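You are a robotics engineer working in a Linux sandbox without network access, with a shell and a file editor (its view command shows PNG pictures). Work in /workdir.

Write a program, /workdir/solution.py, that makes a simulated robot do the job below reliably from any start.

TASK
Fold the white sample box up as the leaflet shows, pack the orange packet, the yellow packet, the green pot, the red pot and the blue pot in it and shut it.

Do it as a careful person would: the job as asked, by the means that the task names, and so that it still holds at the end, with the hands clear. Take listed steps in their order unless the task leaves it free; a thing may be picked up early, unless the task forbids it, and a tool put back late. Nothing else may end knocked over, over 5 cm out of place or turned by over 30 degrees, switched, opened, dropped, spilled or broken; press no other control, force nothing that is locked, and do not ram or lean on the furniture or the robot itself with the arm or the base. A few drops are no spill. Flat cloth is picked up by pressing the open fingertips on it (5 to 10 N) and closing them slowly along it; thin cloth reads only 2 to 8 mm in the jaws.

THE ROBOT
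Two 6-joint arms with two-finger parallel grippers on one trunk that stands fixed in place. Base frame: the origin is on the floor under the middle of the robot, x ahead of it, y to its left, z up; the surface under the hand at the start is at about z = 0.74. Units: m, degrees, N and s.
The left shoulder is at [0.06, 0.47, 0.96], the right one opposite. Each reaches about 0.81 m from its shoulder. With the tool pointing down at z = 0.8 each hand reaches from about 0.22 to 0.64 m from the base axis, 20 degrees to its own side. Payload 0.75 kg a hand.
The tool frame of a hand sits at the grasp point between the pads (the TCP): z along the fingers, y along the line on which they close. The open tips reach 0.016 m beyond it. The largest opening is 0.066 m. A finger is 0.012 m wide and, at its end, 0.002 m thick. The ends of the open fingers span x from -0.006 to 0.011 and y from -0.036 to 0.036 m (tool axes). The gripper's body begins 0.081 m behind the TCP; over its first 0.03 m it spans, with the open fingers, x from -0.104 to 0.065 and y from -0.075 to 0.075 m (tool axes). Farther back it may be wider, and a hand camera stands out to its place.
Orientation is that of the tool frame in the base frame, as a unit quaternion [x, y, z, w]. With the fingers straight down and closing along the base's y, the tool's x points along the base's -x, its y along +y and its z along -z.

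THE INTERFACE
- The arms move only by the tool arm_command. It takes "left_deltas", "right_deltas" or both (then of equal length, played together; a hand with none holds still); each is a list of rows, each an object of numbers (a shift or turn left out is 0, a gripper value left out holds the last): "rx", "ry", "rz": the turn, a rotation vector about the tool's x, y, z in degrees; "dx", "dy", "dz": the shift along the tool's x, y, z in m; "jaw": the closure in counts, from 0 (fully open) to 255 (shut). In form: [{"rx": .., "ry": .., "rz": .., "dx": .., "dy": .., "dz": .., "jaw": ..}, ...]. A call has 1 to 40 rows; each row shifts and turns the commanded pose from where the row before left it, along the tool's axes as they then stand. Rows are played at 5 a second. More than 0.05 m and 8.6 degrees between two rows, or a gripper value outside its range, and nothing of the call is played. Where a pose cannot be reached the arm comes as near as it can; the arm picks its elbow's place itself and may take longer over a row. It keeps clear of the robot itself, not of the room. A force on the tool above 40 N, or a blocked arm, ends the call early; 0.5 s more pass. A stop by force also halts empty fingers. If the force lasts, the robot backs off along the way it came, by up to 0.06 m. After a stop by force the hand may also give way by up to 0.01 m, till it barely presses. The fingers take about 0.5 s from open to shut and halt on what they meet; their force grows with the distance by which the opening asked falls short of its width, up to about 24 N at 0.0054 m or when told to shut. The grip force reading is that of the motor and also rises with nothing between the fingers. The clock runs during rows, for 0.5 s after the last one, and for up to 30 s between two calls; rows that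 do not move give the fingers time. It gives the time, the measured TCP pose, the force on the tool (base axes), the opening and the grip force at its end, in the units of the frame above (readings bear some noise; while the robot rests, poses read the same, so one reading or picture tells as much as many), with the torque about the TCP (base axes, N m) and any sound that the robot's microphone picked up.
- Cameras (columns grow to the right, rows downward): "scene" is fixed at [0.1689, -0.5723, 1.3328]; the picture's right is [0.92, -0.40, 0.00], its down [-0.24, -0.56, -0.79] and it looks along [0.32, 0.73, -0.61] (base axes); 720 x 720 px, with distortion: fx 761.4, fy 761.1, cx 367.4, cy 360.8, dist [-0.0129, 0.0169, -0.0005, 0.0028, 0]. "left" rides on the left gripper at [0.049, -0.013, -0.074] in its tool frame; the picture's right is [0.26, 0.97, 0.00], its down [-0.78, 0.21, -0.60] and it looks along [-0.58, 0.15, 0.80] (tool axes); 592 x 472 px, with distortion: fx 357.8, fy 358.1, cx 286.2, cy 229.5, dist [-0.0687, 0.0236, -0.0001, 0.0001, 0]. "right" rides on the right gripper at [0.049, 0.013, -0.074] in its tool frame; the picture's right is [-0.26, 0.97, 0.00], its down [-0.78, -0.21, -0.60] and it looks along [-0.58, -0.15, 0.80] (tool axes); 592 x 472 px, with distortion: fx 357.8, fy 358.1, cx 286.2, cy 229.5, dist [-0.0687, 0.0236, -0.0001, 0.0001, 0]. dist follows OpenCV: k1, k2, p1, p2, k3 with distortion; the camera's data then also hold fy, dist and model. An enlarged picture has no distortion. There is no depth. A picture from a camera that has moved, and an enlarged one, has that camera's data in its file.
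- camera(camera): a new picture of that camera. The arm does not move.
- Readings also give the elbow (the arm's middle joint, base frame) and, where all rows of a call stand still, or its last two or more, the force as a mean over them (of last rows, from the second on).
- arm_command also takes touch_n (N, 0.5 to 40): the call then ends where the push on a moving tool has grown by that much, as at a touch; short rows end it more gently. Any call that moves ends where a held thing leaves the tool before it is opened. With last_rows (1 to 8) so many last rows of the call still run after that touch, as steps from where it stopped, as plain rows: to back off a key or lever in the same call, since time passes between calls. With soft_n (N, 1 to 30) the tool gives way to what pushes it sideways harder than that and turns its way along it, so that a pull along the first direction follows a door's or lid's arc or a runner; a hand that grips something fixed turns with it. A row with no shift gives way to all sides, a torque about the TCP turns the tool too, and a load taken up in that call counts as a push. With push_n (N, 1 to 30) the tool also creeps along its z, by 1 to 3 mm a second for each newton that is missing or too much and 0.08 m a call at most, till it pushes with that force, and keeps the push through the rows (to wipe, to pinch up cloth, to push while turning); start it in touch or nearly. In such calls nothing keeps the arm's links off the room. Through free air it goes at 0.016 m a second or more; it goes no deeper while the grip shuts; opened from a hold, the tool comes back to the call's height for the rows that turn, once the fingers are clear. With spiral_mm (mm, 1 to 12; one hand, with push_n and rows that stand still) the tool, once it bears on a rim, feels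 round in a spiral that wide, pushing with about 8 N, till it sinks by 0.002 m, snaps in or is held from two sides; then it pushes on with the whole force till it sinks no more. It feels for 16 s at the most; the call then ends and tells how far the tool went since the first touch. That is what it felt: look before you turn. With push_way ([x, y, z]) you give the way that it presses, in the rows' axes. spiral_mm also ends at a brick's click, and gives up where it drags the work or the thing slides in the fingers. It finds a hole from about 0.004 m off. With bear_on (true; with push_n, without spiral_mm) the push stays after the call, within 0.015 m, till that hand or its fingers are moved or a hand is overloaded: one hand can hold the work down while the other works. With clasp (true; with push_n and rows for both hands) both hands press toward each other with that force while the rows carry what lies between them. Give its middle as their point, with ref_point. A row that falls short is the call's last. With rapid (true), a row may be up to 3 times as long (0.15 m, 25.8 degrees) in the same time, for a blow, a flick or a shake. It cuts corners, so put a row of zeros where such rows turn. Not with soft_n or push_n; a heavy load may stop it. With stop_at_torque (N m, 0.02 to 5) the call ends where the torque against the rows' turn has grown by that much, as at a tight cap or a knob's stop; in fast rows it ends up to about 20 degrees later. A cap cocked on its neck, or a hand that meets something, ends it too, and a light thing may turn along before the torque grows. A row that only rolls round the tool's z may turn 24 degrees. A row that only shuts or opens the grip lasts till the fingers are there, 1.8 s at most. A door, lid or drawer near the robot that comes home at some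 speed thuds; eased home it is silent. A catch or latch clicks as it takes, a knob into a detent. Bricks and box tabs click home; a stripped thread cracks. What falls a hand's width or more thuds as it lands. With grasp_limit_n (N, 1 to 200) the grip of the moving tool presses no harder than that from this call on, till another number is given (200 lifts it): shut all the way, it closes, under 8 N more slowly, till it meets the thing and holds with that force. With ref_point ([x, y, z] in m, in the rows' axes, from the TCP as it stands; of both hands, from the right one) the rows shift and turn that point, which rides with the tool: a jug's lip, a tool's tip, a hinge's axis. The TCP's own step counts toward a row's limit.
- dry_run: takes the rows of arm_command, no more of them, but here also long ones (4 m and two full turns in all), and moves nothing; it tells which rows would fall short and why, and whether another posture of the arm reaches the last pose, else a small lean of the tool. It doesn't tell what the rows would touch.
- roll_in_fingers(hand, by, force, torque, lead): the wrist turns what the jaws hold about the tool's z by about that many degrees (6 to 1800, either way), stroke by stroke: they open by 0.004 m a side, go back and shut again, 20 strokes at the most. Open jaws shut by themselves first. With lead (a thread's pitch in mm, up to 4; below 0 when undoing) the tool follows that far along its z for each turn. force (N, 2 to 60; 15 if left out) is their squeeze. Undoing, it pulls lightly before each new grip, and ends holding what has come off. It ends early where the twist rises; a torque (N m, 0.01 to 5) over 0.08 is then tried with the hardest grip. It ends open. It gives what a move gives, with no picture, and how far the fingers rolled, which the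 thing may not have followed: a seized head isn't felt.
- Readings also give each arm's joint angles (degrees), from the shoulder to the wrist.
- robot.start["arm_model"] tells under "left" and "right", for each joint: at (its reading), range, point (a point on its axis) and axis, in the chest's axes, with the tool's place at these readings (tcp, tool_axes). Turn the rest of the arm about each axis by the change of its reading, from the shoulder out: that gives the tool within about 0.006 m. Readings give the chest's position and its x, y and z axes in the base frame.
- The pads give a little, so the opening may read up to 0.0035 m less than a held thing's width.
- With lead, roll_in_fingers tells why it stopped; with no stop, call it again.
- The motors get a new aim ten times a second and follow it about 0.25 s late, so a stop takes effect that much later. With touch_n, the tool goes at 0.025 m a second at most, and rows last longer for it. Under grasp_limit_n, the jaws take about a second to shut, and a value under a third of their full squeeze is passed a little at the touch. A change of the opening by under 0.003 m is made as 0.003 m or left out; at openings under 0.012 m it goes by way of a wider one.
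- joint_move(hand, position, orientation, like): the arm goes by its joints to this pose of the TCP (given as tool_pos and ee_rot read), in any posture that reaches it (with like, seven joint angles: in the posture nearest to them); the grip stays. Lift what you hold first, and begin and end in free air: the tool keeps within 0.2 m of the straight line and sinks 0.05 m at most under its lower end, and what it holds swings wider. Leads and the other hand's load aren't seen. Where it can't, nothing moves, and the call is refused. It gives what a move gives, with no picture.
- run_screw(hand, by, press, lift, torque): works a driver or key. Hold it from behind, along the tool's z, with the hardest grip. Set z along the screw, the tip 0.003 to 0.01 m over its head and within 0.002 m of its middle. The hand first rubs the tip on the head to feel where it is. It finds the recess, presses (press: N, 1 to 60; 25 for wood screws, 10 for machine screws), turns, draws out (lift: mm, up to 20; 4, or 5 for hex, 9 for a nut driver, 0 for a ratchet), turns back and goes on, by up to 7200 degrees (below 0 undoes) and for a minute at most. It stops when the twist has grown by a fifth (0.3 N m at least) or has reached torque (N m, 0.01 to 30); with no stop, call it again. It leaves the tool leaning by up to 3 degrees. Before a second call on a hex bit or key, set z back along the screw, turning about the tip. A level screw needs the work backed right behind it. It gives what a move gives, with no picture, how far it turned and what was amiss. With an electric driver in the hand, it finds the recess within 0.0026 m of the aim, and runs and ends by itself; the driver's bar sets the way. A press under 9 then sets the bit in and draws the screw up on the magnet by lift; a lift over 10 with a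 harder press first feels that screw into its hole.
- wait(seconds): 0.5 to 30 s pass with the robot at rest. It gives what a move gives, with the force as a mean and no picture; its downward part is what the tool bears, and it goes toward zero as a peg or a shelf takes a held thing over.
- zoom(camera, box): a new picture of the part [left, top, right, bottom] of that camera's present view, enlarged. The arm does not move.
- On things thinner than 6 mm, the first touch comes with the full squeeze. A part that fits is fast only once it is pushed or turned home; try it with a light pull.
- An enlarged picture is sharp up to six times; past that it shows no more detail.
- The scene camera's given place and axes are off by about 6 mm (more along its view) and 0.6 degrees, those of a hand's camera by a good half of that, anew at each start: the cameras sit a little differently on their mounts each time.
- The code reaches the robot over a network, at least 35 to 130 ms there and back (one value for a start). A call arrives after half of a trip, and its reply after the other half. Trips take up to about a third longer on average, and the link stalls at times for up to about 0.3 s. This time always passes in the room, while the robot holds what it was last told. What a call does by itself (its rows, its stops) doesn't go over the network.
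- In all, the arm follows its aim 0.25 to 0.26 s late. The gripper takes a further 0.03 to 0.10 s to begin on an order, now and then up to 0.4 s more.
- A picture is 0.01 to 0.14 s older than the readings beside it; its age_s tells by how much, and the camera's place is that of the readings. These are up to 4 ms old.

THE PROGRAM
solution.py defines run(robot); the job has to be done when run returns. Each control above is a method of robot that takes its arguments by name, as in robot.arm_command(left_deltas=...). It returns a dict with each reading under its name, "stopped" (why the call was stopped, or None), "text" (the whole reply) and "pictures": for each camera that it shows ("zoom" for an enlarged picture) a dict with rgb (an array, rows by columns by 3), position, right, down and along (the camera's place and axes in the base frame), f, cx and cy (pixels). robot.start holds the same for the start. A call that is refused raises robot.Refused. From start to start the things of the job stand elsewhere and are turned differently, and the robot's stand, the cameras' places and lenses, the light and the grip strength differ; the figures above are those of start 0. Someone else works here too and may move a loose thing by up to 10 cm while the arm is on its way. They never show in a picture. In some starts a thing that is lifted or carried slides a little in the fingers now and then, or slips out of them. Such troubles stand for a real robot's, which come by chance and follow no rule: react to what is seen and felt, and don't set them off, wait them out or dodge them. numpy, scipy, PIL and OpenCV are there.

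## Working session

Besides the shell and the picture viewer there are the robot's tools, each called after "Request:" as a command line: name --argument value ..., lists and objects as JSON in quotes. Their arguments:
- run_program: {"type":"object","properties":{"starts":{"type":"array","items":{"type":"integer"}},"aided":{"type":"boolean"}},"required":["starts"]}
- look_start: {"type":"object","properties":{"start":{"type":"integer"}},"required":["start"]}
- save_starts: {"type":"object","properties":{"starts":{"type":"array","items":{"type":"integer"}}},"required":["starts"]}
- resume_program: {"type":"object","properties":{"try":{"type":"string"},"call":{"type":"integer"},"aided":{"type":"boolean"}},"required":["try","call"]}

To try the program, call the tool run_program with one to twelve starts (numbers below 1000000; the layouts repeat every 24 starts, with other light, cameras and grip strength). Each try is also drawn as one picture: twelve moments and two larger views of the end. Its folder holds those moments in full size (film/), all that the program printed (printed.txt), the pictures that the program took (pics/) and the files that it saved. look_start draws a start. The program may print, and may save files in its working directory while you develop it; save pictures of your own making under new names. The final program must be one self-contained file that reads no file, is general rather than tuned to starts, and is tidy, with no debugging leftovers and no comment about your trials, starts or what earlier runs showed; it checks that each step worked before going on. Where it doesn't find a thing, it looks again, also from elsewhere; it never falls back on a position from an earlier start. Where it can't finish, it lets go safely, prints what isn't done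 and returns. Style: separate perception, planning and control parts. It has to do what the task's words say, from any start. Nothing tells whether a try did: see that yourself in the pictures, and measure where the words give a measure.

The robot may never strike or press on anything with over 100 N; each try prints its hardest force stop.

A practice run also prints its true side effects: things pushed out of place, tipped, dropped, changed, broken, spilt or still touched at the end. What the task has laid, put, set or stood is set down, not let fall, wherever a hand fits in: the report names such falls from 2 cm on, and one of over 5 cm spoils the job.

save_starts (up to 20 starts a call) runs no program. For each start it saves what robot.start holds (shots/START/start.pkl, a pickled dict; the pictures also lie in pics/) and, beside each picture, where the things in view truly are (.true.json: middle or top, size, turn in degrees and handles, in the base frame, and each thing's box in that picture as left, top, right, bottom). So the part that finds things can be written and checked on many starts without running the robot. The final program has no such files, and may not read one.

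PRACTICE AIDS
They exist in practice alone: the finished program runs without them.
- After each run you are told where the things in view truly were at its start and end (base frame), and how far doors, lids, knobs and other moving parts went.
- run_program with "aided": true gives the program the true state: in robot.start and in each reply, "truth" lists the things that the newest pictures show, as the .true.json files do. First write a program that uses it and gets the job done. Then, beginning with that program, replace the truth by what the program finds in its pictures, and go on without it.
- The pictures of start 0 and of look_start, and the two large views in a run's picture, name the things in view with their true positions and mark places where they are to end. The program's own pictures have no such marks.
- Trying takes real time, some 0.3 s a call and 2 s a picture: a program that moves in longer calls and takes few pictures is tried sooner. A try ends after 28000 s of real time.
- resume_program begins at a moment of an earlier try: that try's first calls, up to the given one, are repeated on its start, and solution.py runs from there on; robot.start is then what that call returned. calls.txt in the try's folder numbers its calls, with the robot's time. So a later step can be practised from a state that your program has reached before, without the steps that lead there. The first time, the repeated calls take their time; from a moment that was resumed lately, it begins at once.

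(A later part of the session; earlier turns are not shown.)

```bash
cd /workdir/p; cat 40_plan.py
```

```text
# =====================================================================================
# Planning
# =====================================================================================

PARK = {"left": pose([330, 400, 1030], pointing_down(-10)), "right": pose([330, -380, 1030], pointing_down(10))}
OWN_SIDE = {"left": 1, "right": -1}
OTHER = {"left": "right", "right": "left"}
WORK_X = 380.0  # here both arms reach every crease
NEAREST_X = 258.0  # any nearer, a hand would meet the robot's stand
NEAR_SIDE_ROOM = np.array([14.0, 0, 0])  # so much farther out, a hand on the flat near side stays clear of the robot


def strain(hand, T):
    """How far a pose lies beyond what the arm takes with ease; 0 or less is good."""
    q = inverse(hand, T)
    return max(np.linalg.norm(wrist_offset(hand, T)) - 580, 3 * np.max(JOINT_RANGE[:, 0] + 4 - q), 3 * np.max(q - JOINT_RANGE[:, 1] + 4))


def within_reach(hand, T):
    """The pose, drawn toward the shoulder as far as need be."""
    wrist = wrist_offset(hand, T)
    level = np.linalg.norm(wrist[:2])
    return pose(-max(0, level - np.sqrt(585**2 - wrist[2]**2)) * unit(wrist * [1, 1, 0])) @ T


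def raised(T, height):
    return pose(height * Z) @ T


def hand_balls(width):
    """Balls (x, y, z, radius) that fill the fingers and the gripper's body."""
    balls = [(x, y, -93, 13) for x in (-14, 14) for y in range(-62, 63, 31)] + [(52, 0, -82, 18), (-80, 0, -105, 28)]
    for back in np.arange(0, 90, 6.0):
        radius, half = min(1 + 0.21 * back, 10), min(6 + 0.42 * back, 25)
        balls += [(2 + k * (half - radius), side * (width / 2 + radius), 16 - back, radius) for k in (-1, 0, 1) for side in (-1, 1)]
    return np.array(balls)


def clearance(T, width, items, box=None, shifts=np.zeros((1, 3))):
    """The room between the hand and the items and box walls, for each shift of the pose."""
    balls = hand_balls(width)
    points = (apply(T, balls[:, :3]) + shifts[:, None]).reshape(-1, 3)
    distances = [item.distance(points) for item in items] + [np.full(len(points), 50.0)]
    if box is not None:
        distances.append(box.distance(points, [name for name in CREASES if box.angles[name] > 10]))
    return (np.min(distances, axis=0).reshape(len(shifts), -1) - balls[:, 3]).min(1)


# -------------------------------------------------------------------------------- looking

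def viewpoint(hand, eye, target):
    """The tool pose that puts the hand's camera at the eye, with the target in plain sight before the fingers."""
    way = np.subtract(target, eye)
    lean = np.clip(np.degrees(np.arccos(-unit(way)[2])) - 20, -10, 40)
    R = pointing_down(bearing(way) - 14 * OWN_SIDE[hand], lean, bearing(way))
    return within_reach(hand, tool_at(eye, R, np.array([49, -13 * OWN_SIDE[hand], -74])))


def survey_poses(hand, box):
    """Poses of many wrist postures from which a hand sees its half of the flat blank."""
    side, target = OWN_SIDE[hand], apply(box.frame(), [0, -70 + 100 * OWN_SIDE[hand], 0])
    ahead = bearing(target - SHOULDER[hand])
    for yaw, lean, toward, height in ((0, 0, 0, 210), (-70, 10, 0, 160), (-30, 30, 70, 120), (40, 30, -70, 140),
                                      (80, 10, 0, 120), (0, 35, 0, 180), (10, -15, 0, 100)):
        R = pointing_down(ahead + side * yaw, lean, ahead + side * toward)
        sight = R @ [-0.58, 0, 0.8]
        point = target - sight * height / max(-sight[2], 0.6)
        yield within_reach(hand, pose([np.clip(point[0], 280, 450), point[1], TABLE + height], R))


def crease_watch(hand, name):
    """Where the camera should be, and what it should aim at, to see a crease's panel from inside (box axes)."""
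    panel = PANELS[name]
    middle = panel.hinge + 20 * Z
    if panel.outward[0]:
        return middle - 105 * panel.outward + 90 * OWN_SIDE[hand] * Y, middle - 105 * panel.outward
    return middle - 90 * panel.outward - 90 * X, middle - 50 * panel.outward


# -------------------------------------------------------------------------------- folding

FULL_ROLL = 46  # rolled any farther, the gripper's body would come down on the card


class Straddle:
    """Tool poses with the fingers on both sides of a crease, in that crease's axes."""

    def __init__(self, hand, crease, along=0.0, lean=0.0):
        self.hand, self.crease, self.along, self.lean = hand, crease, along, lean
        self.outer = 1 if crease[0, 0] * OWN_SIDE[hand] + 0.5 * crease[1, 0] > 0 else -1

    def at(self, finger, out, up, roll, width):
        """finger: +1 places the outer fingertip, -1 the inner one, 0 the point between them."""
        axes = turn(Y, -roll) @ turn(X, self.lean) @ pointing_down(-90 * self.outer)
        corner = 5 * abs(sin(self.lean)) * np.array([-sin(roll), 0, cos(roll)])
        return self.crease @ tool_at(np.array([out, self.along, up]) + corner, axes, fingertip(finger * self.outer, width))

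    def holding(self, radius, angle):
        """With the panel between the fingers, folded to that angle."""
        return self.at(0, radius * cos(angle), CARD / 2 + radius * sin(angle), angle - 90, 0)

    def spanning(self, inner, outer):
        """The pose and the opening that put both fingertips at these points (out, up)."""
        span = np.subtract(outer, inner)
        return self.at(-1, *inner, bearing(span), np.hypot(*span)), np.hypot(*span)


def plan_fold(box, name, hands, items):
    """The easiest way to stand over a crease, with room for the outer finger beside the items; and its cost."""

    def cost(straddle):
        way = [straddle.at(-1, PANELS[name].depth - 62, 3, roll, OPEN) for roll in (-5, 20, 34, FULL_ROLL)]
        if max(strain(straddle.hand, way[k]) for k in (0, -1)) > 40:
            return np.inf
        straight = 14 - min(inverse(straddle.hand, T)[4] for T in way)
        return (max(0, 15 + max(strain(straddle.hand, T) for T in way)) + 3 * max(0, straight) + 0.5 * abs(straddle.lean)
                + 0.1 * abs(straddle.along) + 3 * max(0, 4 - clearance(way[0], OPEN, items)[0]))

    reach = 24 if name.endswith("wing") else 57
    straddles = [Straddle(hand, box.crease(name), along, lean) for hand in hands
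                 for along in np.linspace(-reach, reach, 7) for lean in range(-24, 25, 4)]
    return min(((straddle, cost(straddle)) for straddle in straddles), key=lambda option: option[1])


def plan_press(depth, inner, start, end):
    """Rolls and openings with which the outer finger takes a panel from one angle to another, never sliding down it."""
    stages, upright = [], 90 + FULL_ROLL
    for angle in [*np.arange(start, min(end, upright) - 6, 14), end]:
        normal = np.array([sin(angle), -cos(angle)])
        edge = depth * np.array([cos(angle), sin(angle)]) + CARD / 2 * normal - [inner, CARD / 2]
        rolling = bearing(edge) - np.degrees(np.arcsin(min(depth * sin(start) / np.linalg.norm(edge), 1)))
        roll = np.clip(max(rolling + 3, FULL_ROLL * (angle - start) / (122 - start)), 0, FULL_ROLL)
        closing = np.array([cos(roll), sin(roll)])
        stages.append((roll, edge @ closing if angle < upright else (CARD / 2 - normal @ [inner, 2.5]) / (normal @ closing)))
    return stages


def plan_pull(box, items):
    """How far to pull the flat blank toward the robot, so that the far side is easy to fold up."""
    room = apply(box.frame(), RIM_POINTS)[:, 0].min() - 100
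    pulls = [0] + [pull for pull in (30, 45, 60) if pull < room]
    return min(pulls, key=lambda pull: plan_fold(Box(box.place - [pull, 0, 0]), "far side", HANDS, items)[1] + 0.15 * pull)


def plan_haul(box, place):
    """The easiest hold on the raised far side by which to slide the box to a place: at its start and its end."""

    def cost(ends):
        worst = max(strain(end.hand, end.holding(22, box.angles["far side"])) for end in ends)
        return max(0, 15 + worst) + 0.2 * abs(ends[0].lean) + 0.1 * abs(ends[0].along)

    creases = box.crease("far side"), box.changed(place=place).crease("far side")
    return min(([Straddle(hand, crease, along, lean) for crease in creases] for hand in HANDS
                for along in np.linspace(-50, 50, 7) for lean in range(-24, 25, 4)), key=cost)


def work_place(box):
    """A place square before the robot, with the lid no farther to the right than it lies now."""
    return np.array([WORK_X, np.clip(apply(box.frame(), RIM_POINTS)[:, 1].min() - RIM_POINTS[:, 1].min(), 15, 90), 0])


def ear_pose(hand, box, name, angle, follow, lean, height, width, behind):
    """The pose with one fingertip behind an ear that stands at an angle, and the jaws turned to follow it."""
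    hinge, F = PANELS[name].hinge, box.frame()
    radial, inward = (lambda a: np.sign(hinge) * [-sin(a), cos(a), 0]), (lambda a: np.sign(hinge) * [-cos(a), -sin(a), 0])
    R = pointing_down(bearing(-radial(follow)), lean, -90 * OWN_SIDE[hand])
    point = [np.sign(hinge[0]) * 103, hinge[1], height + 2.4 * sin(angle)] + (PANELS[name].depth - 9.5) * radial(angle)
    return F @ tool_at(point - behind * inward(angle), R, fingertip(-np.sign(R[:, 1] @ inward(follow)), width))


def ear_strain(hand, box, name, lean):
    return max(strain(hand, ear_pose(hand, box, name, angle, min(angle, 134), lean, 16, 18, behind))
               for angle, behind in ((0, 25), (60, 0), (100, 0), (152 if "back" in name else 122, 0)))


def ear_place(hand, box, name, place):
    """The work place, or one so much nearer and turned that the hand reaches the ear."""
    places = [place + k * np.array([-12, 3, -5]) for k in range(4 if name.startswith("far") else 1)]
    return next((p for p in places if ear_strain(hand, box.changed(place=p), name, 14) < -5), places[-1])


def on_inner_wall(angles, distance, outside=0.0):
    """A point (out, up from the front crease) on the inner wall, for these angles of the front's three creases."""
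    ways = [np.array([cos(a), sin(a)]) for a in [*np.cumsum(angles), sum(angles) - 90]]
    return np.array([0, CARD / 2]) + np.array([48.1, 6.8, distance, outside]) @ ways


def from_front(box, v, z, lean, edge):
    """The left hand leaning in over the front wall, with an edge of its fingertips at (v, z)."""
    return box.frame() @ tool_at([0, v, z], pointing_down(-90, lean, -90), np.array([edge, 0, 16]))


def from_behind(box, point, lean):
    """The right hand leaning in from behind the lid, with the upper edge of its fingertips at a point."""
    return tool_at(point, box.frame()[:3, :3] @ pointing_down(90, lean, 90), np.array([-1, 0, 16]))


def on_lid(box, back, lid, distance, lean=55, outside=0.0):
    """The right hand's fingertips on the lid's outer face, at that distance from its hinge; below 0 on the back wall."""
    frame = box.changed({"back wall": back, "lid": lid}).frame("lid" if distance > 0 else "back wall")
    return from_behind(box, apply(frame, [0, PANELS["lid"].hinge[1] - distance, -outside]), lean)


# -------------------------------------------------------------------------------- packing

PACKING_X = 350.0  # here the hands reach every slot without leaning far
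PACKED_AREA = np.array([[-88.0, -63.0], [88.0, 60.0]])  # clear of the wings and the flap that come down beside it
POT_SLOTS, PACKET_SLOTS = [(58, 22), (0, 22), (-58, 22)], [(34, -35), (-34, -35)]
STAGING = {"left": [(20, 145), (60, 215)], "right": [(0, -200), (-30, -130)]}
NUDGES = np.array([(u, v, 0.0) for u in range(-4, 5, 2) for v in range(-4, 5, 2)])


def packed(box, item, margin=0.0):
    outline = apply(inv(box.frame()), item.outline())[:, :2]
    return np.all((outline >= PACKED_AREA[0] + margin) & (outline <= PACKED_AREA[1] - margin))


def hold_pose(point, heading, lean):
    return tool_at(point + 16 * Z, pointing_down(heading, lean, heading), np.array([2.5, 0, 7]))


def look_pose(hand, hold):
    """A pose above a hold, from which the hand's camera sees the whole item."""
    back = hold @ pose([18, 0, -85])
    return within_reach(hand, raised(back, max(0, hold[2, 3] + 75 - back[2, 3])))


class Carry:
    """How one hand takes an item and where it sets it down. The offset is its heading less the item's yaw."""

    def __init__(self, hand, item, offset, lean, spare):
        self.hand, self.item, self.offset, self.lean = hand, item, offset, lean
        self.skew = 0 if item.round else abs((offset + 45) % 90 - 45)
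        self.width = POT_WIDTH if item.round else PACKET[1 - round(offset / 90) % 2]
        self.opening = min(self.width + self.skew / 2 + spare, OPEN)
        self.goal, self.cost = None, np.inf

    def pose_at(self, item):
        return hold_pose(item.point, item.yaw + self.offset, self.lean)

    def trouble(self, item, width, box, others, shifts=np.zeros((1, 3))):
        """The cost of standing over the item: strain, and lack of room, also toward whatever stands behind it."""
        T = self.pose_at(item)
        stretch = 3 * max(0, strain(self.hand, T)) + 0.02 * abs(inverse(self.hand, T)[5])
        if stretch > 30 or T[0, 3] < NEAREST_X:
            return np.full(len(shifts), np.inf)
        balls = hand_balls(width)
        ahead = (apply(T, balls[:, :3]) - item.point) @ [0.86, 0, -0.52] + balls[:, 3]
        room = clearance(T, width, others, box, shifts)
        behind = max(0, ahead.max() - 32) if item.point[0] > WORK_X + 140 else 0
        return np.where(room > -1, stretch + 4 * behind + 3 * np.maximum(0, 4 - room), np.inf)


def grasps(item, box, others, leans, skews):
    """For each hand, lean and width of grip, the best way to take the item, with its cost."""
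    offsets = range(0, 360, 15) if item.round else [k + skew for k in range(0, 360, 90) for skew in skews]
    best = {}
    for hand, lean, offset, spare in itertools.product(HANDS, leans, offsets, (20, 11)):
        carry = Carry(hand, item, offset, lean, spare)
        cost = carry.trouble(item, carry.opening, box, others)[0] + 0.2 * lean + 0.8 * carry.skew + 5 * (carry.width > 50) + 4 * (spare < 20)
        if cost < best.get((hand, lean, carry.width), (70, None))[0]:
            best[hand, lean, carry.width] = cost, carry
    return best.values()


def cheapest(carries):
    return min((carry for carry in carries if carry and carry.goal), key=lambda carry: carry.cost, default=None)


def plan_packing(item, box, others):
    """The best way to carry the item straight into a free slot; None if there is no good one."""
    carries, shifts = [], NUDGES @ box.frame()[:3, :3].T
    slots = [slot for slot in (POT_SLOTS if item.round else PACKET_SLOTS)
             if all(np.linalg.norm(other.point - apply(box.frame(), [*slot, CARD])) > 35 for other in others)]
    for cost, carry in grasps(item, box, others, range(0, 25, 6), [0]):
        for slot, yaw in itertools.product(slots, range(0, 360, 15 if item.round else 90)):
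            goal = Item(item.name, apply(box.frame(), [*slot, CARD]), box.place[2] + yaw - carry.offset)
            costs = carry.trouble(goal, carry.width + 5, box, others, shifts) + 0.4 * np.linalg.norm(NUDGES, axis=1)
            costs += cost + 0.003 * (slot[0] + 58) * (24 - carry.lean)
            for k in np.argsort(costs):
                moved = Item(item.name, goal.point + shifts[k], goal.yaw)
                if costs[k] >= min(carry.cost, 45):
                    break
                if packed(box, moved, 2) and all(other.distance(moved.outline()).min() > 3 for other in others):
                    carry.goal, carry.cost = moved, costs[k]
        carries.append(carry)
    return cheapest(carries)


def plan_shifting(item, box, others, points):
    """The best way to set the item down, turned anyhow, at one of the points given for the hand that takes it."""
    carries = []
    for cost, carry in grasps(item, box, others, range(0, 49, 6), range(-24, 25, 12)):
        for (rank, point), turned in itertools.product(enumerate(points[carry.hand]), range(-90, 91, 15)):
            goal = Item(item.name, point, item.yaw + turned)
            total = cost + carry.trouble(goal, carry.width + 10, box, others)[0] + 0.03 * abs(turned) + 10 * rank
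            if total < carry.cost and all(other.distance(goal.outline()).min() > 6 for other in others):
                carry.goal, carry.cost = goal, total
        carries.append(carry)
    return cheapest(carries)


def plan_next_carry(box, items, stowed):
    """Packs the loose item that is easiest to pack, or sets one down near the box, to be taken anew from there."""
    loose = {item: [other for other in items if other is not item] for item in items if item.name not in stowed}
    direct = cheapest(plan_packing(item, box, others) for item, others in loose.items())
    if direct and direct.cost < 22:
        return direct
    points = {hand: [box.resting(apply(box.frame(), [*spot, 0])) for spot in spots] for hand, spots in STAGING.items()}
    far_off = [item for item in loose if all(np.linalg.norm(item.point - point) > 20 for point in sum(points.values(), []))]
    return cheapest(plan_shifting(item, box, loose[item], points) for item in far_off) or direct


def overlap(item, place):
    """How far the item stands within the room that the blank, with its far side up, takes at this place."""
    outline = apply(inv(on_table(place)), item.outline())
    return max((-16 if "far side" in lineage(name) else 3) - panel.distance(outline).min() for name, panel in PANELS.items())


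def spot_aside(item, place, others):
    """The nearest point, away from the robot, where the item is out of the way and apart from the others."""
    spots = [Item(item.name, item.point + [x, y, 0], item.yaw) for x in range(0, 160, 4) for y in range(-60, 61, 15)]
    spots = [spot for spot in spots if overlap(spot, place) < -4]
    crowding = [max([0] + [72 - np.linalg.norm(spot.point - other.point) for other in others]) for spot in spots]
    return spots[np.argmin([np.abs(spot.point - item.point) @ [1, 1.5, 0] + 5 * crowd for spot, crowd in zip(spots, crowding)])].point
```

```bash
cd /workdir/p; cat 50_ctl.py; cat 90_dev.py
```

```text
# =====================================================================================
# Control
# =====================================================================================

JOINT_FRICTION = np.array([0.08, 0.62, 0.42, 0.12, 0.15, 0.10])  # lag of each joint, degrees
JOINT_SAG = np.array([0.0, -0.45, -0.2, 0.1, 0.1, -0.1])
JOINT_STIFFNESS = np.array([62, 250, 180, 45, 70, 15]) * 1000.0  # N mm / rad
ROW_TIME, ROWS_PER_CALL, FULL_GRIP = 0.2, 40, 200
GENTLY = 55.0  # mm/s; at this speed a stop on force comes in good time


class Setback(Exception):
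    """A step did not go as planned."""


class To:
    """A waypoint of one hand: pose, finger opening and push (a number pushes down); what is left out stays."""

    def __init__(self, pose=None, width=None, push=None, rows=1):
        self.pose, self.width, self.rows = pose, width, rows
        self.push = -push * Z if np.isscalar(push) else push


def pause(seconds):
    return To(rows=max(1, round(seconds / ROW_TIME)))


class Servo:
    """One arm's errors of reading and of following, and the rows that make up for them."""

    def __init__(self, hand, reply):
        self.hand = hand
        self.errors = np.zeros(15)  # joint offsets, camera mount twist, base shift
        self.trim, self.nudge, self.drag = JOINT_SAG.copy(), np.zeros(6), np.zeros(6)
        self.push, self.mount = np.zeros(3), np.eye(4)
        self.read(reply)
        self.width = self.opening
        self.goal, self.goal_joints = self.pose, self.joints
        self.sent = self.target = self.reading

    def read(self, reply):
        rotation = Rotation.from_quat(reply[self.hand + "_ee_rot"]).as_matrix()
        self.reading = pose(1000 * np.array(reply[self.hand + "_tool_pos"]), rotation)
        self.joints = inverse(self.hand, self.reading)
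        self.opening = 1000 * reply[self.hand + "_grip_width"]
        self.grip = reply[self.hand + "_grasp_force"]
        self.force = np.array(reply[self.hand + "_contact_force"])

    @property
    def pose(self):
        return true_pose(self.hand, self.joints, self.errors)

    def order(self, goal):
        """The pose to command, so that the tool truly comes to the goal and pushes as asked."""
        q = inverse(self.hand, pose(-self.errors[12:]) @ goal) - self.errors[:6]
        step = wrap(q - self.goal_joints)
        self.nudge *= np.exp(-np.abs(step[:3]).max() / 3)
        self.drag = np.clip(self.drag + step / 0.12, -1, 1)
        self.goal, self.goal_joints = goal, q
        bend = np.degrees(self.push @ jacobian(self.hand, q) / JOINT_STIFFNESS) if self.push.any() else np.zeros(6)
        self.drag = np.where(np.abs(bend) > 1.5 * JOINT_FRICTION, np.sign(bend), self.drag)
        return forward(self.hand, q + self.trim + self.nudge + JOINT_FRICTION * self.drag + bend)

    def aim(self, goal, width, push, moved):
        """The order and the jaw value of the next row."""
        if moved:
            self.push = push
            self.target = self.order(goal)
        if width is None:
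            return self.target, {}
        self.width = width
        return self.target, {"jaw": int(round(np.clip(255 * (1 - width / OPEN), 0, 255)))}

    def row(self, target, jaw):
        step = twist_of(inv(self.sent) @ target)
        if np.abs(step).max() < 1e-3:
            return jaw or {"dx": 0.0}
        step *= min(1.0, 49 / (np.linalg.norm(step[:3]) + 1e-9), 8.5 / (np.linalg.norm(step[3:]) + 1e-9))
        self.sent = self.sent @ twist(step)
        return dict(zip(("dx", "dy", "dz", "rx", "ry", "rz"), map(float, step / [1000, 1000, 1000, 1, 1, 1]))) | jaw

    def correct(self):
        """Takes the remaining position error into the next orders."""
        error = np.zeros(6)
        reach = jacobian(self.hand, self.goal_joints)[:, :3]
        error[:3] = np.degrees(np.linalg.solve(reach.T @ reach + 400 * np.eye(3), reach.T @ self.miss()))
        error = np.clip(error, -1.5, 1.5)
        self.trim += 0.4 * error
        self.nudge = 0.4 * error + 0.6 * self.nudge
        self.drag = np.clip(self.drag + error / 0.25, -1, 1)

    def bearing_down(self, reading):
        """The push with which a hand that stands on something comes to this upward force reading."""
        return self.push - np.clip(reading - self.force[2], -12, 10) * Z

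    def miss(self):
        return self.goal[:3, 3] - self.pose[:3, 3]

    def restart(self):
        """After a call that ended early, the robot goes on from where the tool stands."""
        self.push, self.goal_joints = np.zeros(3), self.joints
        self.sent = self.target = self.order(self.pose)


class Arm(Servo):
    """The moves of one arm, while the other holds still."""

    def __init__(self, hand, body):
        super().__init__(hand, body.reply)
        self.body = body

    def move(self, *way, **options):
        self.body.move(**{self.hand: way}, **options)

    def travel(self, goal, width=OPEN, then=()):
        """Goes straight through free air, turning the wrist the way round that its joints allow."""
        start = self.goal
        q0, q1 = inverse(self.hand, start), inverse(self.hand, goal)
        count = int(np.ceil(max(np.abs(q1 - q0).max() / 45, 1)))
        way = [within_reach(self.hand, pose(blend(start, goal, share)[:3, 3], forward(self.hand, q0 + share * (q1 - q0))[:3, :3]))
               for share in np.arange(1, count) / count]
        self.move(*way, To(goal, width), *then, speed=220, swing=42, grip=None if width is None else FULL_GRIP, carrying=width is None)

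    def come_down(self, goal, width, height=80):
        """Travels to above a pose in free air, comes down to it and settles there."""
        self.travel(within_reach(self.hand, raised(goal, height)), width)
        self.move(goal, To(), speed=GENTLY)
        self.settle()

    def leave(self, *way, **options):
        """Follows a way out into free air, and there gives its order anew as an absolute pose."""
        self.move(*way, **options)
        with contextlib.suppress(self.body.robot.Refused):
            self.body.call("joint_move", hand=self.hand, position=(self.target[:3, 3] / 1000).tolist(),
                           orientation=Rotation.from_matrix(self.target[:3, :3]).as_quat().tolist())
            self.sent = self.target

    def lift_off(self, height=90):
        self.leave(To(push=0, rows=2), within_reach(self.hand, raised(self.goal, height)))

    def settle(self, tolerance=1.5, tries=4, **options):
        """Works a hand that hangs free onto its goal against sag and friction."""
        for _ in range(tries):
            if np.linalg.norm(self.miss()) < tolerance:
                break
            self.correct()
            self.move(self.goal, To(), **options)

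    def insist(self, limit, directions=np.eye(3), tolerance=1.0, tries=2):
        """Pushes harder, up to a limit, till a hand that meets resistance is at its goal in these directions."""
        for _ in range(tries):
            miss = directions @ self.miss()
            if np.linalg.norm(miss) < tolerance:
                break
            J = directions @ jacobian(self.hand, self.goal_joints)
            push = self.push + np.linalg.solve(J / JOINT_STIFFNESS @ J.T, miss) @ directions
            self.move(To(push=push * min(1.0, limit / np.linalg.norm(push)), rows=2), To())

    def bear_down(self, reading, tries=1):
        """Changes the downward push of a hand that stands on something till the force reads as asked."""
        for _ in range(tries):
            if abs(self.force[2] - reading) > 3:
                self.move(To(push=self.bearing_down(reading), rows=2), To())

    def touch_down(self, goal, reading):
        """Lowers the hand from just above a surface, and pushes on it."""
        self.move(raised(goal, 1), To(), speed=25)
        self.bear_down(reading, 4)

    def pin(self, goal, width, reading=27):
        """Holds the box down with the fingertips, till lift_off."""
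        self.come_down(raised(goal, 12), width, 105)
        self.touch_down(goal, reading)

    def view(self):
        shot = self.body.call("camera", camera=self.hand)["pictures"][self.hand]
        self.mount = inv(self.reading) @ camera_pose(shot)
        return View(shot, true_camera(self.hand, self.joints, self.mount, self.errors))

    def view_from(self, goal):
        self.travel(goal, then=[pause(0.6)])
        return self.view()


class Body:
    """Plays waypoints on both arms."""

    def __init__(self, robot):
        self.robot, self.reply = robot, robot.start
        self.arms = {hand: Arm(hand, self) for hand in HANDS}
        self.clicks = 0
        self.calls = 0  #dev

    def __getitem__(self, hand):
        return self.arms[hand]

    def call(self, name, **arguments):
        self.calls += 1  #dev
        self.reply = getattr(self.robot, name)(**arguments)
        self.clicks += self.reply["text"].count("click")
        debug_reply(self, name)  #dev
        for arm in self.arms.values():
            if arm.hand + "_tool_pos" in self.reply:
                arm.read(self.reply)
        return self.reply

    def give_up(self, reason):
        for arm in self.arms.values():
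            arm.restart()
        raise Setback(reason)

    def move(self, speed=150.0, swing=35.0, grip=None, carrying=False, **ways):
        """Each hand follows its list of waypoints; the n-th ones of both are reached together."""
        ways = {hand: [w if isinstance(w, To) else To(w) for w in way] for hand, way in ways.items()}
        rows = {hand: [] for hand in ways}
        for points in itertools.zip_longest(*ways.values(), fillvalue=To()):
            count = max(self.rows_for(self[hand], to, speed, swing) for hand, to in zip(ways, points))
            for hand, to in zip(ways, points):
                rows[hand] += self.rows_to(self[hand], to, count)
        if any(jaw for r in rows.values() for _, jaw in r):  # the arm follows a row later than the fingers do
            rows = {hand: list(zip([t for t, _ in r] + [r[-1][0]], [{}] + [jaw for _, jaw in r])) for hand, r in rows.items()}
        self.play(rows, carrying, {} if grip is None else {"grasp_limit_n": grip})

    def play(self, rows, carrying, options):
        """Sends the rows. When the robot drops its orders at a lost hold, they are taken up again."""
        while any(rows.values()):
            before = {hand: self[hand].force for hand in HANDS}
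            part = {hand + "_deltas": [self[hand].row(*row) for row in r[:ROWS_PER_CALL]] for hand, r in rows.items()}
            try:
                reply = self.call("arm_command", **part, **options)
            except self.robot.Refused as refusal:
                self.give_up(str(refusal))
            stop = reply["stopped"] or ""
            lost = "left the tool" in stop and not carrying
            short = any(float(m) > 0.008 or float(deg) > 3 for m, deg in re.findall(r"short by ([\d.]+) m and ([\d.]+)", reply["text"]))
            if (stop and not lost) or short:
                self.give_up(stop or "a pose was out of reach")
            played = int(re.search(r"\d+", stop).group()) if lost else ROWS_PER_CALL
            slack = any(np.linalg.norm(self[hand].force - before[hand]) > 12 for hand in HANDS if hand not in rows)
            rows = {hand: r[played:] for hand, r in rows.items()}
            if lost or slack:
                count = max(2, *map(len, rows.values()))
                for hand, arm in self.arms.items():
                    arm.sent = arm.reading
                    rows[hand] = (rows.get(hand, []) + [(arm.target, {})] * count)[:count]

    @staticmethod
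    def rows_for(arm, to, speed, swing):
        if to.pose is None:
            return to.rows
        step = twist_of(inv(arm.goal) @ to.pose)
        seconds = max(np.linalg.norm(step[:3]) / speed, np.linalg.norm(step[3:]) / swing)
        return max(to.rows, int(np.ceil(seconds / ROW_TIME - 1e-6)))

    @staticmethod
    def rows_to(arm, to, count):
        start, width, push = arm.goal, arm.width, arm.push
        moved = to.pose is not None or to.push is not None
        rows = []
        for share in np.arange(1, count + 1) / count:
            rows.append(arm.aim(start if to.pose is None else blend(start, to.pose, share),
                                None if to.width is None else width + share * (to.width - width),
                                push if to.push is None else push + share * (to.push - push), moved))
        return rows

    def wait(self, seconds):
        self.call("wait", seconds=seconds)



import pickle, json, os, sys, time, glob
np.set_printoptions(suppress=True,linewidth=200,precision=2)
TN={'left side':'far side','right side':'near side','left front ear':'far front ear','right front ear':'near front ear','left back ear':'far back ear','right back ear':'near back ear','lid flap':'flap','left lid wing':'far wing','right lid wing':'near wing'}
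SHORT={'far side':'SF','near side':'SN','far front ear':'EFF','near front ear':'ENF','far back ear':'EFB','near back ear':'ENB','front wall':'FW','wall top':'WT','inner wall':'IW','back wall':'BW','lid':'LID','flap':'FL','far wing':'WF','near wing':'WN'}
DEV=dict(n=0,gauge=np.eye(4),resume=None,stop=None,t0=time.time())
def debug_reply(b,name):
    extra=[l for l in b.reply['text'].split('\n') if not l.startswith(('t:','left_','right_','chest','stops so')) and 'joints allow' not in l]
    if extra and name=='arm_command' and not (len(extra)==1 and 'left the tool' in extra[0]): print('   TEXT',b.calls,[e[:200] for e in extra])
def true_parts(reply):
    return {TN.get(t['name'][17:],t['name'][17:]) or 'floor':t for t in reply.get('truth') or [] if t['name'].startswith('white sample box') and 'inside' not in t['name']}
def true_box(reply,prior):
    P=true_parts(reply); box=prior.changed({k:t['now'] for k,t in P.items() if 'now' in t})
    if 'floor' not in P: return box
    f=P['floor']; p0=np.array([f['centre'][0]*1000,f['centre'][1]*1000,wrap(f['yaw']-180)])
    PV={'lid':(0,-129.5),'flap':(0,-282.5),'front wall':(0,81.5),'back wall':(0,-81.5),'wall top':(0,129.6),'inner wall':(0,136.4),'far side':(101.5,0),'near side':(-101.5,0)}
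    def res(p):
        b=box.changed(place=p); out=[p-p0]
        for k,uv in PV.items():
            if k in P: out.append(apply(b.frame(k),[*uv,1.5])[:2]-np.array(P[k]['pivot'][:2])*1000)
        return np.concatenate(out)
    return box.changed(place=least_squares(res,p0).x)
def angles_text(reply):
    P=true_parts(reply); f=P.get('floor')
    tab=' tab%s'%on_inner_wall([P[k]['now'] for k in FRONT],50).round(1) if all(k in P for k in FRONT) and P['inner wall']['now']>60 and P['wall top']['now']<88 else ''
    return tab+' '.join('%s=%.0f'%(SHORT[k],t['now']) for k,t in P.items() if 'now' in t and abs(t['now'])>1.5)+(' @%.0f,%.0f,%.0f,%.0f'%(f['centre'][0]*1000,f['centre'][1]*1000,f['centre'][2]*1000-740,wrap(f['yaw']-180))+(' tilt%d'%f['tilt'] if f['tilt'] else '') if f else '')
def say(a,tag,F,side=0):
    R=F[:3,:3].T
    print('  . %-8s'%tag,a.hand[0],'tip',apply(inv(F)@a.pose,fingertip(side,a.opening)).round(1),'miss',(R@a.miss()).round(0),'F',(R@a.force).round(0),'w%.1f g%.0f'%(a.opening,a.grip),angles_text(a.body.reply))
def keep(view,tag,**k):
    DEV['n']+=1; name='%03d_%s'%(DEV['n'],tag); cv2.imwrite('s'+name+'.jpg',view.shot['rgb'][:,:,::-1])
    shot={k:v for k,v in view.shot.items()}; shot['rgb']=cv2.imencode('.png',shot['rgb'])[1]
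    pickle.dump(dict(shot=shot,pose=view.pose,gauge=DEV['gauge'],**k),open('v'+name+'.pkl','wb')); return name
def glance(a,tag,box):
    keep(a.view(),'g'+tag,truth=a.body.reply.get('truth'),box=(box.place,box.angles))
    for h in HANDS: say(a.body[h],tag,box.frame())
def gauge(job):
    if 'floor' in true_parts(job.body.robot.start):
        t=true_box(job.body.robot.start,job.box); DEV['gauge']=job.box.frame()@inv(t.frame()); print('gauge',job.box.place-t.place)
def seen(job,hand,views,fit,doubtful):
    r=job.body.reply; P=true_parts(r); t=true_box(r,fit.box); G=DEV['gauge']@t.frame(); tp=np.r_[G[:2,3],bearing(G[:,0])]
    name=keep(views[-1],'look',truth=r.get('truth'),box=(job.box.place,job.box.angles),unsure=dict(job.unsure),nviews=len(views))
    print('LOOK',name[:3],hand[0],'m%d'%DEV['mark'],fit.good.sum(),'%.2f'%fit.share(fit.on_table),'' if fit.shows_box() else 'LOST',fit.box.place.round(0),'err',(fit.box.place-tp).round(1) if 'floor' in P else '',
          ' '.join('%s%s=%.0f(%s)'%('*?'[k in doubtful] if k in job.unsure else '',SHORT[k],fit.box.angles[k],'%.0f'%t.angles[k] if k in P else '-') for k in CREASES if k in job.unsure or abs(fit.box.angles[k]-t.angles[k])>4))
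def seen_items(job,found,view):
    T={t['name']:t for t in job.body.reply.get('truth') or []}; out=[]
    name=keep(view,'items',truth=job.body.reply.get('truth'),box=(job.box.place,job.box.angles))
    for n,it in found.items():
        out.append('%s %s'%(n[0],it.point[:2].round(0))+(' err %s%s'%((it.point-apply(DEV['gauge'],1000*np.array(T[n]['centre'])))[:2].round(1),'' if it.round else ' %.0f'%(wrap(2*(it.yaw-T[n]['yaw']))/2)) if n in T else ''))
    print('  items',name[:3],' | '.join(out))
def dev_setback():
    DEV['setbacks']=DEV.get('setbacks',0)+1
    if DEV['setbacks']>DEV.get('most',5): raise RuntimeError('enough')
def dev_state(job):
    b=job.body
    return dict(arms={h:{k:v for k,v in b[h].__dict__.items() if k!='body'} for h in HANDS},calls=b.calls,clicks=b.clicks,box=(job.box.place,job.box.angles),place=job.place,unsure=job.unsure,gauge=DEV['gauge'],items={n:(i.point,i.yaw) for n,i in job.items.items()},stowed=job.stowed)
def dev_mark(job):
    DEV['mark']=job.body.calls; pickle.dump(dev_state(job),open('m%d.%s.pkl'%(job.body.calls,DEV['last']),'wb'))
def dev_begin(job,steps):
    names=[s.__name__ for _,s in steps]; DEV['last']='none'
    if DEV['resume']:
        c=[]
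        for f in sorted(glob.glob('/workdir/runs/*/*.pkl')):
            name=os.path.basename(f).split('.')[-2]
            if name in names and f>'/workdir/runs/071':
                st=pickle.load(open(f,'rb')); c.append((round(sum(np.abs(st['arms'][h]['reading']-job.body[h].reading).sum() for h in HANDS),1),-len(c),f,name,st))
        d,_,f,name,st=min(c); print('resume',f,d); DEV['last']=name
        for h in HANDS: job.body[h].__dict__.update(st['arms'][h])
        job.body.calls=st['calls']; job.body.clicks=st['clicks']; job.box=Box(*st['box']); job.place=st['place']; job.place[1]=max(job.place[1],15); job.unsure=st['unsure']; DEV['gauge']=st['gauge']
        job.items={n:Item(n,*k) for n,k in st['items'].items()}
        job.stowed=st.get('stowed',set()); steps=steps[names.index(name)+1:]
    if DEV['stop']: steps=steps[:[s.__name__ for _,s in steps].index(DEV['stop'])+1]
    return steps
def dev_step(job,step):
    b=job.body; DEV['last']=step.__name__
    pickle.dump(dev_state(job),open(step.__name__+'.pkl','wb'))
    print('== DONE',step.__name__,'call',b.calls,'t %.0f real %.0f'%(b.reply.get('t',0),time.time()-DEV['t0']))
```

```bash
cd /workdir; cat p/10_geom.py p/20_box.py p/25_items.py; cat dev/lg.py; cat dev/sm.sh
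```

```text
import contextlib
import itertools
import re

import cv2
import numpy as np
from scipy.optimize import least_squares
from scipy.spatial.transform import Rotation

# =====================================================================================
# Geometry: lengths in mm, angles in degrees, poses as 4 x 4 matrices in the base frame
# =====================================================================================

HANDS = ("left", "right")
X, Y, Z = np.eye(3)
TABLE = 740.0


def unit(v):
    v = np.asarray(v, float)
    return v / np.linalg.norm(v)


def sin(deg):
    return np.sin(np.radians(deg))


def cos(deg):
    return np.cos(np.radians(deg))


def bearing(v):
    return np.degrees(np.arctan2(v[1], v[0]))


def wrap(deg):
    return (deg + 180) % 360 - 180


def spin(vector):
    """Rotation matrix of a rotation vector."""
    return cv2.Rodrigues(np.radians(np.asarray(vector, float)))[0]


def spin_of(R):
    """Rotation vector of a rotation matrix."""
    return Rotation.from_matrix(R).as_rotvec(degrees=True)


def turn(axis, deg):
    return spin(unit(axis) * deg)


def pose(p=(0, 0, 0), R=None):
    T = np.eye(4)
    T[:3, 3] = p
    if R is not None:
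        T[:3, :3] = R
    return T


def inv(T):
    return pose(-T[:3, :3].T @ T[:3, 3], T[:3, :3].T)


def apply(T, points):
    return np.asarray(points, float) @ T[:3, :3].T + T[:3, 3]


def about(point, axis, deg):
    R = turn(axis, deg)
    return pose(np.asarray(point) - R @ np.asarray(point), R)


def twist(six):
    return pose(six[:3], spin(six[3:6]))


def twist_of(T):
    return np.r_[T[:3, 3], spin_of(T[:3, :3])]


def blend(A, B, share):
    rotation = spin(share * spin_of(A[:3, :3].T @ B[:3, :3]))
    return pose(A[:3, 3] * (1 - share) + B[:3, 3] * share, A[:3, :3] @ rotation)


def on_table(place):
    """Pose of a place (x, y, yaw) on the table top."""
    return pose([place[0], place[1], TABLE], turn(Z, place[2]))


def pointing_down(yaw=0.0, lean=0.0, toward=0.0):
    """Tool axes: fingers down and closing along y, turned by yaw, tips leaning to a bearing."""
    return turn([sin(toward), -cos(toward), 0], lean) @ turn(Z, yaw) @ np.diag([-1.0, 1.0, -1.0])


# ------------------------------------------------------------------------------ the arms

SHOULDER = {"left": np.array([60.0, 470.0, 960.0]), "right": np.array([60.0, -470.0, 960.0])}
UPPER_ARM = np.array([60.0, 0.0, 300.0])
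FOREARM, WRIST_TO_TOOL = 300.0, 200.0
JOINT_RANGE = np.array([[-170, 170], [-100, 69], [4, 176], [-170, 170], [-100, 122], [-170, 170]], float)
LINK_TO_TOOL = np.array([[0, 0, 1.0], [0, 1, 0], [-1, 0, 0]])
OPEN = 66.0


def forward(hand, q):
    R = turn(Z, q[0]) @ turn(Y, q[1])
    p = SHOULDER[hand] + R @ UPPER_ARM
    R = R @ turn(Y, q[2] - 90)
    p = p + R[:, 0] * FOREARM
    R = R @ turn(X, q[3]) @ turn(Y, q[4]) @ turn(X, q[5])
    return pose(p + R[:, 0] * WRIST_TO_TOOL, R @ LINK_TO_TOOL)


def wrist_offset(hand, T):
    return T[:3, 3] - WRIST_TO_TOOL * T[:3, 2] - SHOULDER[hand]


def inverse(hand, T):
    """Joint angles with the elbow up; the arm is stretched out for a pose beyond its reach."""
    w = wrist_offset(hand, T)
    upper, span = np.linalg.norm(UPPER_ARM), np.linalg.norm(w)
    at_shoulder = np.degrees(np.arccos(np.clip((upper**2 + span**2 - FOREARM**2) / (2 * upper * span), -1, 1)))
    at_wrist = np.degrees(np.arccos(np.clip((FOREARM**2 + span**2 - upper**2) / (2 * FOREARM * span), -1, 1)))
    rise = bearing([np.hypot(w[0], w[1]), w[2]])
    shoulder, pitch = bearing(UPPER_ARM[::2]) - rise - at_shoulder, at_wrist - rise
    M = (turn(Z, bearing(w)) @ turn(Y, pitch)).T @ T[:3, :3] @ LINK_TO_TOOL.T
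    wrist = [bearing([-M[2, 0], M[1, 0]]), np.degrees(np.arccos(np.clip(M[0, 0], -1, 1))), bearing([M[0, 2], M[0, 1]])]
    return np.array([bearing(w), shoulder, pitch + 90 - shoulder, *wrist])


def jacobian(hand, q):
    """Tool shift (mm) for each radian of the six joints."""
    origin = forward(hand, q)[:3, 3]
    return np.column_stack([forward(hand, q + 1e-3 * e)[:3, 3] - origin for e in np.eye(6)]) / np.radians(1e-3)


def fingertip(side=0, width=0.0):
    """Tool coordinates of the inner edge of a fingertip (side +1 or -1), or of the point between both."""
    return np.array([4.0, side * width / 2, 16.0])


def tool_at(point, R, offset=fingertip()):
    """The tool pose with axes R that has its point offset at the given point."""
    return pose(np.asarray(point, float) - R @ offset, R)

# ------------------------------------------------------------------------------- the box
# Box axes: u across (to the far side), v toward the front wall, origin under the floor's middle.

CARD = 3.0


class Panel:
    """A convex panel of the flat blank, hinged on its parent at a point; outward leads to its free edge."""

    def __init__(self, parent, hinge, outward, depth, outline):
        self.parent, self.depth = parent, depth
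        self.outward = np.array([*outward, 0.0])
        self.hinge = np.array([*hinge, CARD / 2])
        self.corners = np.array([(u, v, 0.0) for u, v in outline])
        self.sides = np.roll(self.corners, -1, 0) - self.corners
        self.normals = np.array([unit(np.cross(side, Z)) for side in self.sides])

    def distance(self, points):
        """About how far points lie outside the outline; below 0 inside."""
        return (points @ self.normals.T - (self.corners * self.normals).sum(1)).max(-1)

    def rim(self, step=4.0):
        """Points round the outline, each with its outward normal."""
        return np.array([(corner + share * side, normal)
                         for corner, side, normal in zip(self.corners, self.sides, self.normals)
                         for length in [np.linalg.norm(side)] if length > 6
                         for share in np.linspace(2, length - 2, int(length / step)) / length])


def make_panels():
    """The blank, with every outline counter-clockwise."""

    def mirrored(outline):
        return [(-u, v) for u, v in reversed(outline)]

    panels = {name: Panel(parent, (0, v), (0, np.sign(v)), depth, half + mirrored(half)) for name, parent, v, depth, half in (
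        ("floor", None, 0, 0, [(101.5, -81.5), (101.5, 81.5)]),
        ("front wall", "floor", 81.5, 48.1, [(103, 81.5), (102.8, 129.6)]),
        ("wall top", "front wall", 129.6, 53.8, [(99.3, 129.6), (99.1, 136.4)]),
        ("inner wall", "wall top", 136.4, 47, [(99.1, 136.4), (96.3, 183.4)]),
        ("back wall", "floor", -81.5, 48, [(101.9, -129.5), (101.9, -81.5)]),
        ("lid", "back wall", -129.5, 153, [(97.8, -282.5), (97.8, -129.5)]),
        ("flap", "lid", -282.5, 40.1, [(80.9, -322.6), (92.9, -282.5)]),
    )}
    wing = [(97.2, -276.9), (137.4, -260.8), (137.4, -180.1), (129.2, -163.7), (121.1, -151.4), (113.1, -142.7),
            (105.2, -137.6), (97.2, -135.8)]
    for name, m in (("far", 1), ("near", -1)):
        for part, parent, hinge, outward, depth, outline in (
            ("side", "floor", (101.5, 0), (1, 0), 48.5, [(101.5, -80), (150, -80), (150, 80), (101.5, 80)]),
            ("front ear", name + " side", (126.5, 78.2), (0, 1), 60.8, [(105, 78.2), (148.1, 78.2), (148.2, 118.6), (138, 139), (105, 139)]),
            ("back ear", name + " side", (126.5, -78.2), (0, -1), 55.8, [(105, -134), (138, -134), (148.2, -113.6), (148.1, -78.2), (105, -78.2)]),
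            ("wing", "lid", (97.2, -220), (1, 0), 40.2, wing),
            ("tab", "inner wall", (56, 183.4), (0, 1), 3, [(38.5, 183.4), (74, 183.4), (72, 186.4), (40.5, 186.4)]),
        ):
            panels[f"{name} {part}"] = Panel(parent, (m * hinge[0], hinge[1]), (m * outward[0], outward[1]), depth,
                                             outline if m > 0 else mirrored(outline))
    return panels


PANELS = make_panels()
CREASES = [name for name in PANELS if name != "floor" and not name.endswith("tab")]
FRONT, BACK = CHAINS = ("front wall", "wall top", "inner wall"), ("back wall", "lid")
LOCKED = {name: 89.5 for name in CREASES if name in FRONT or name.endswith(("side", "front ear"))}
SPRUNG, SHUT = {"back wall": 55, "lid": 57}, {"back wall": 89, "lid": 93, "flap": 86}


def lineage(name):
    """A panel and those by which it hangs on the floor."""
    return [name] + lineage(PANELS[name].parent) if name else []


class Box:
    """Where the box stands (x, y, yaw) and how far each crease is folded; the angles of vague creases aren't relied on."""

    def __init__(self, place, angles=None, vague=()):
        self.place, self.vague = np.array(place, float), set(vague)
        self.angles = dict.fromkeys(CREASES, 0.0) | (angles or {})
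        self.frames = {"floor": on_table(self.place)}

    def changed(self, angles=None, place=None):
        return Box(self.place if place is None else place, self.angles | (angles or {}), self.vague - set(angles or ()))

    def frame(self, name="floor"):
        """Takes flat-blank coordinates on that panel to the base frame."""
        if name not in self.frames:
            panel = PANELS[name]
            axis = [panel.outward[1], -panel.outward[0], 0]
            self.frames[name] = self.frame(panel.parent) @ about(panel.hinge, axis, self.angles.get(name, 0.0))
        return self.frames[name]

    def crease(self, name):
        """Frame on the underside of a panel's crease, fixed to its parent: x outward, y along, z up."""
        panel = PANELS[name]
        axes = np.column_stack([panel.outward, np.cross(Z, panel.outward), Z])
        return self.frame(panel.parent) @ pose(panel.hinge * [1, 1, 0], axes)

    def resting(self, point):
        """The point below or above this one where a thing rests: on the table, the floor or the lid."""
        for name in ("floor", "back wall", "lid"):
            local = apply(inv(self.frame(name)), point)
            if self.frame(name)[2, 2] > 0.9 and PANELS[name].distance(local) < 0:
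                return apply(self.frame(name), [*local[:2], CARD])
        return np.array([*point[:2], TABLE])

    def distance(self, points, names=PANELS):
        """About how far points are from these panels."""
        local = {name: apply(inv(self.frame(name)), points) for name in names}
        return np.min([np.hypot(np.maximum(PANELS[name].distance(p), 0), p[:, 2] - CARD / 2) for name, p in local.items()], axis=0) - CARD / 2

    def depths(self, eye, points):
        """For each panel, where the rays from the eye meet it (1 is at the points; inf if they miss)."""
        depths = []
        for name, panel in PANELS.items():
            back = inv(self.frame(name))
            start = apply(back, eye)
            way = apply(back, points) - start
            depth = (CARD / 2 - start[2]) / (way[:, 2] + 1e-9)
            depths.append(np.where((depth > 0) & (panel.distance(start + depth[:, None] * way) < 0.3), depth, np.inf))
        return np.array(depths)


# ----------------------------------------------------------------------------- the goods

HUES = {"orange packet": (14, 39), "yellow packet": (41, 66), "green pot": (115, 175), "red pot": (-20, 13), "blue pot": (207, 240)}
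VIVID = {"orange packet": 0.55, "yellow packet": 0.5, "green pot": 0.3, "red pot": 0.4, "blue pot": 0.3}  # more so than the table
ITEM_HEIGHT, POT_WIDTH, POT_LID, PACKET = 21.0, 48.0, 8.0, np.array([55.0, 36.0])


class Item:
    """A pot or a packet, with the middle of its base at a point."""

    def __init__(self, name, point, yaw=0.0):
        self.name, self.point, self.yaw = name, np.array(point, float), yaw
        self.round = name.endswith("pot")
        self.frame = pose(self.point, turn(Z, yaw))

    def outline(self):
        if self.round:
            flat = POT_WIDTH / 2 * np.array([(cos(a), sin(a)) for a in range(0, 360, 10)])
        else:
            flat = PACKET / 2 * [(x, y) for x in np.linspace(-1, 1, 5) for y in np.linspace(-1, 1, 5) if 1 in (abs(x), abs(y))]
        return apply(self.frame, np.c_[flat, np.zeros(len(flat))])

    def coloured_corners(self):
        return np.concatenate([self.outline() + z * Z for z in (ITEM_HEIGHT - POT_LID if self.round else 0, ITEM_HEIGHT)])

    def distance(self, points):
        """About how far points are from it."""
        local = apply(inv(self.frame), points)
        aside = np.linalg.norm(local[:, :2], axis=1) - POT_WIDTH / 2 if self.round else (np.abs(local[:, :2]) - PACKET / 2).max(1)
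        return np.maximum(aside, local[:, 2] - ITEM_HEIGHT)

import sys,re,glob
# lg.py RUN from to [filter]: compact log
run,a,b=sys.argv[1:4]; pat=sys.argv[4] if len(sys.argv)>4 else '.'
L=open(glob.glob('/workdir/runs/%s*/out.txt'%run)[0]).read().split('\n')
i=next((k for k,l in enumerate(L) if re.search(a,l)),0); j=next((k for k,l in enumerate(L) if k>i and re.search(b,l)),len(L))
prev={}
for l in L[i:j+1]:
    if not re.search(pat,l): continue
    if l.startswith('  . '):
        def f(m):
            k,v=m.group(1),int(m.group(2)); o=prev.get(k)
            if o is not None and abs(o-v)<3: return ''
            prev[k]=v; return m.group(0)
        l=re.sub(r' ([A-Z]+)=(-?\d+)',f,l)
    l=re.sub(r'(\d)\.(?!\d)',r'\1',l); l=re.sub(r'\s+',' ',l).replace('[ ','[').replace(' ]',']').replace('-0 ','0 ').replace('-0]','0]')
    print(l[:int(sys.argv[5]) if len(sys.argv)>5 else 150])
#!/bin/bash
for d in /workdir/runs/$1_start*; do echo -n "${d##*start}: "; grep -E "DONE|SETBACK|Stopped|folded|Error" $d/out.txt | grep -v raise | sed -E 's/== DONE ([a-z_]*) call ([0-9]*).*/\2/; s/stopped in row [0-9]* //; s/the force on the tool passed its limit at//; s/\(the readings.*//; s/; the commanded.*//; s/SETBACK/!/' | cut -c1-90 | tr '\n' ';'; echo; done
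```

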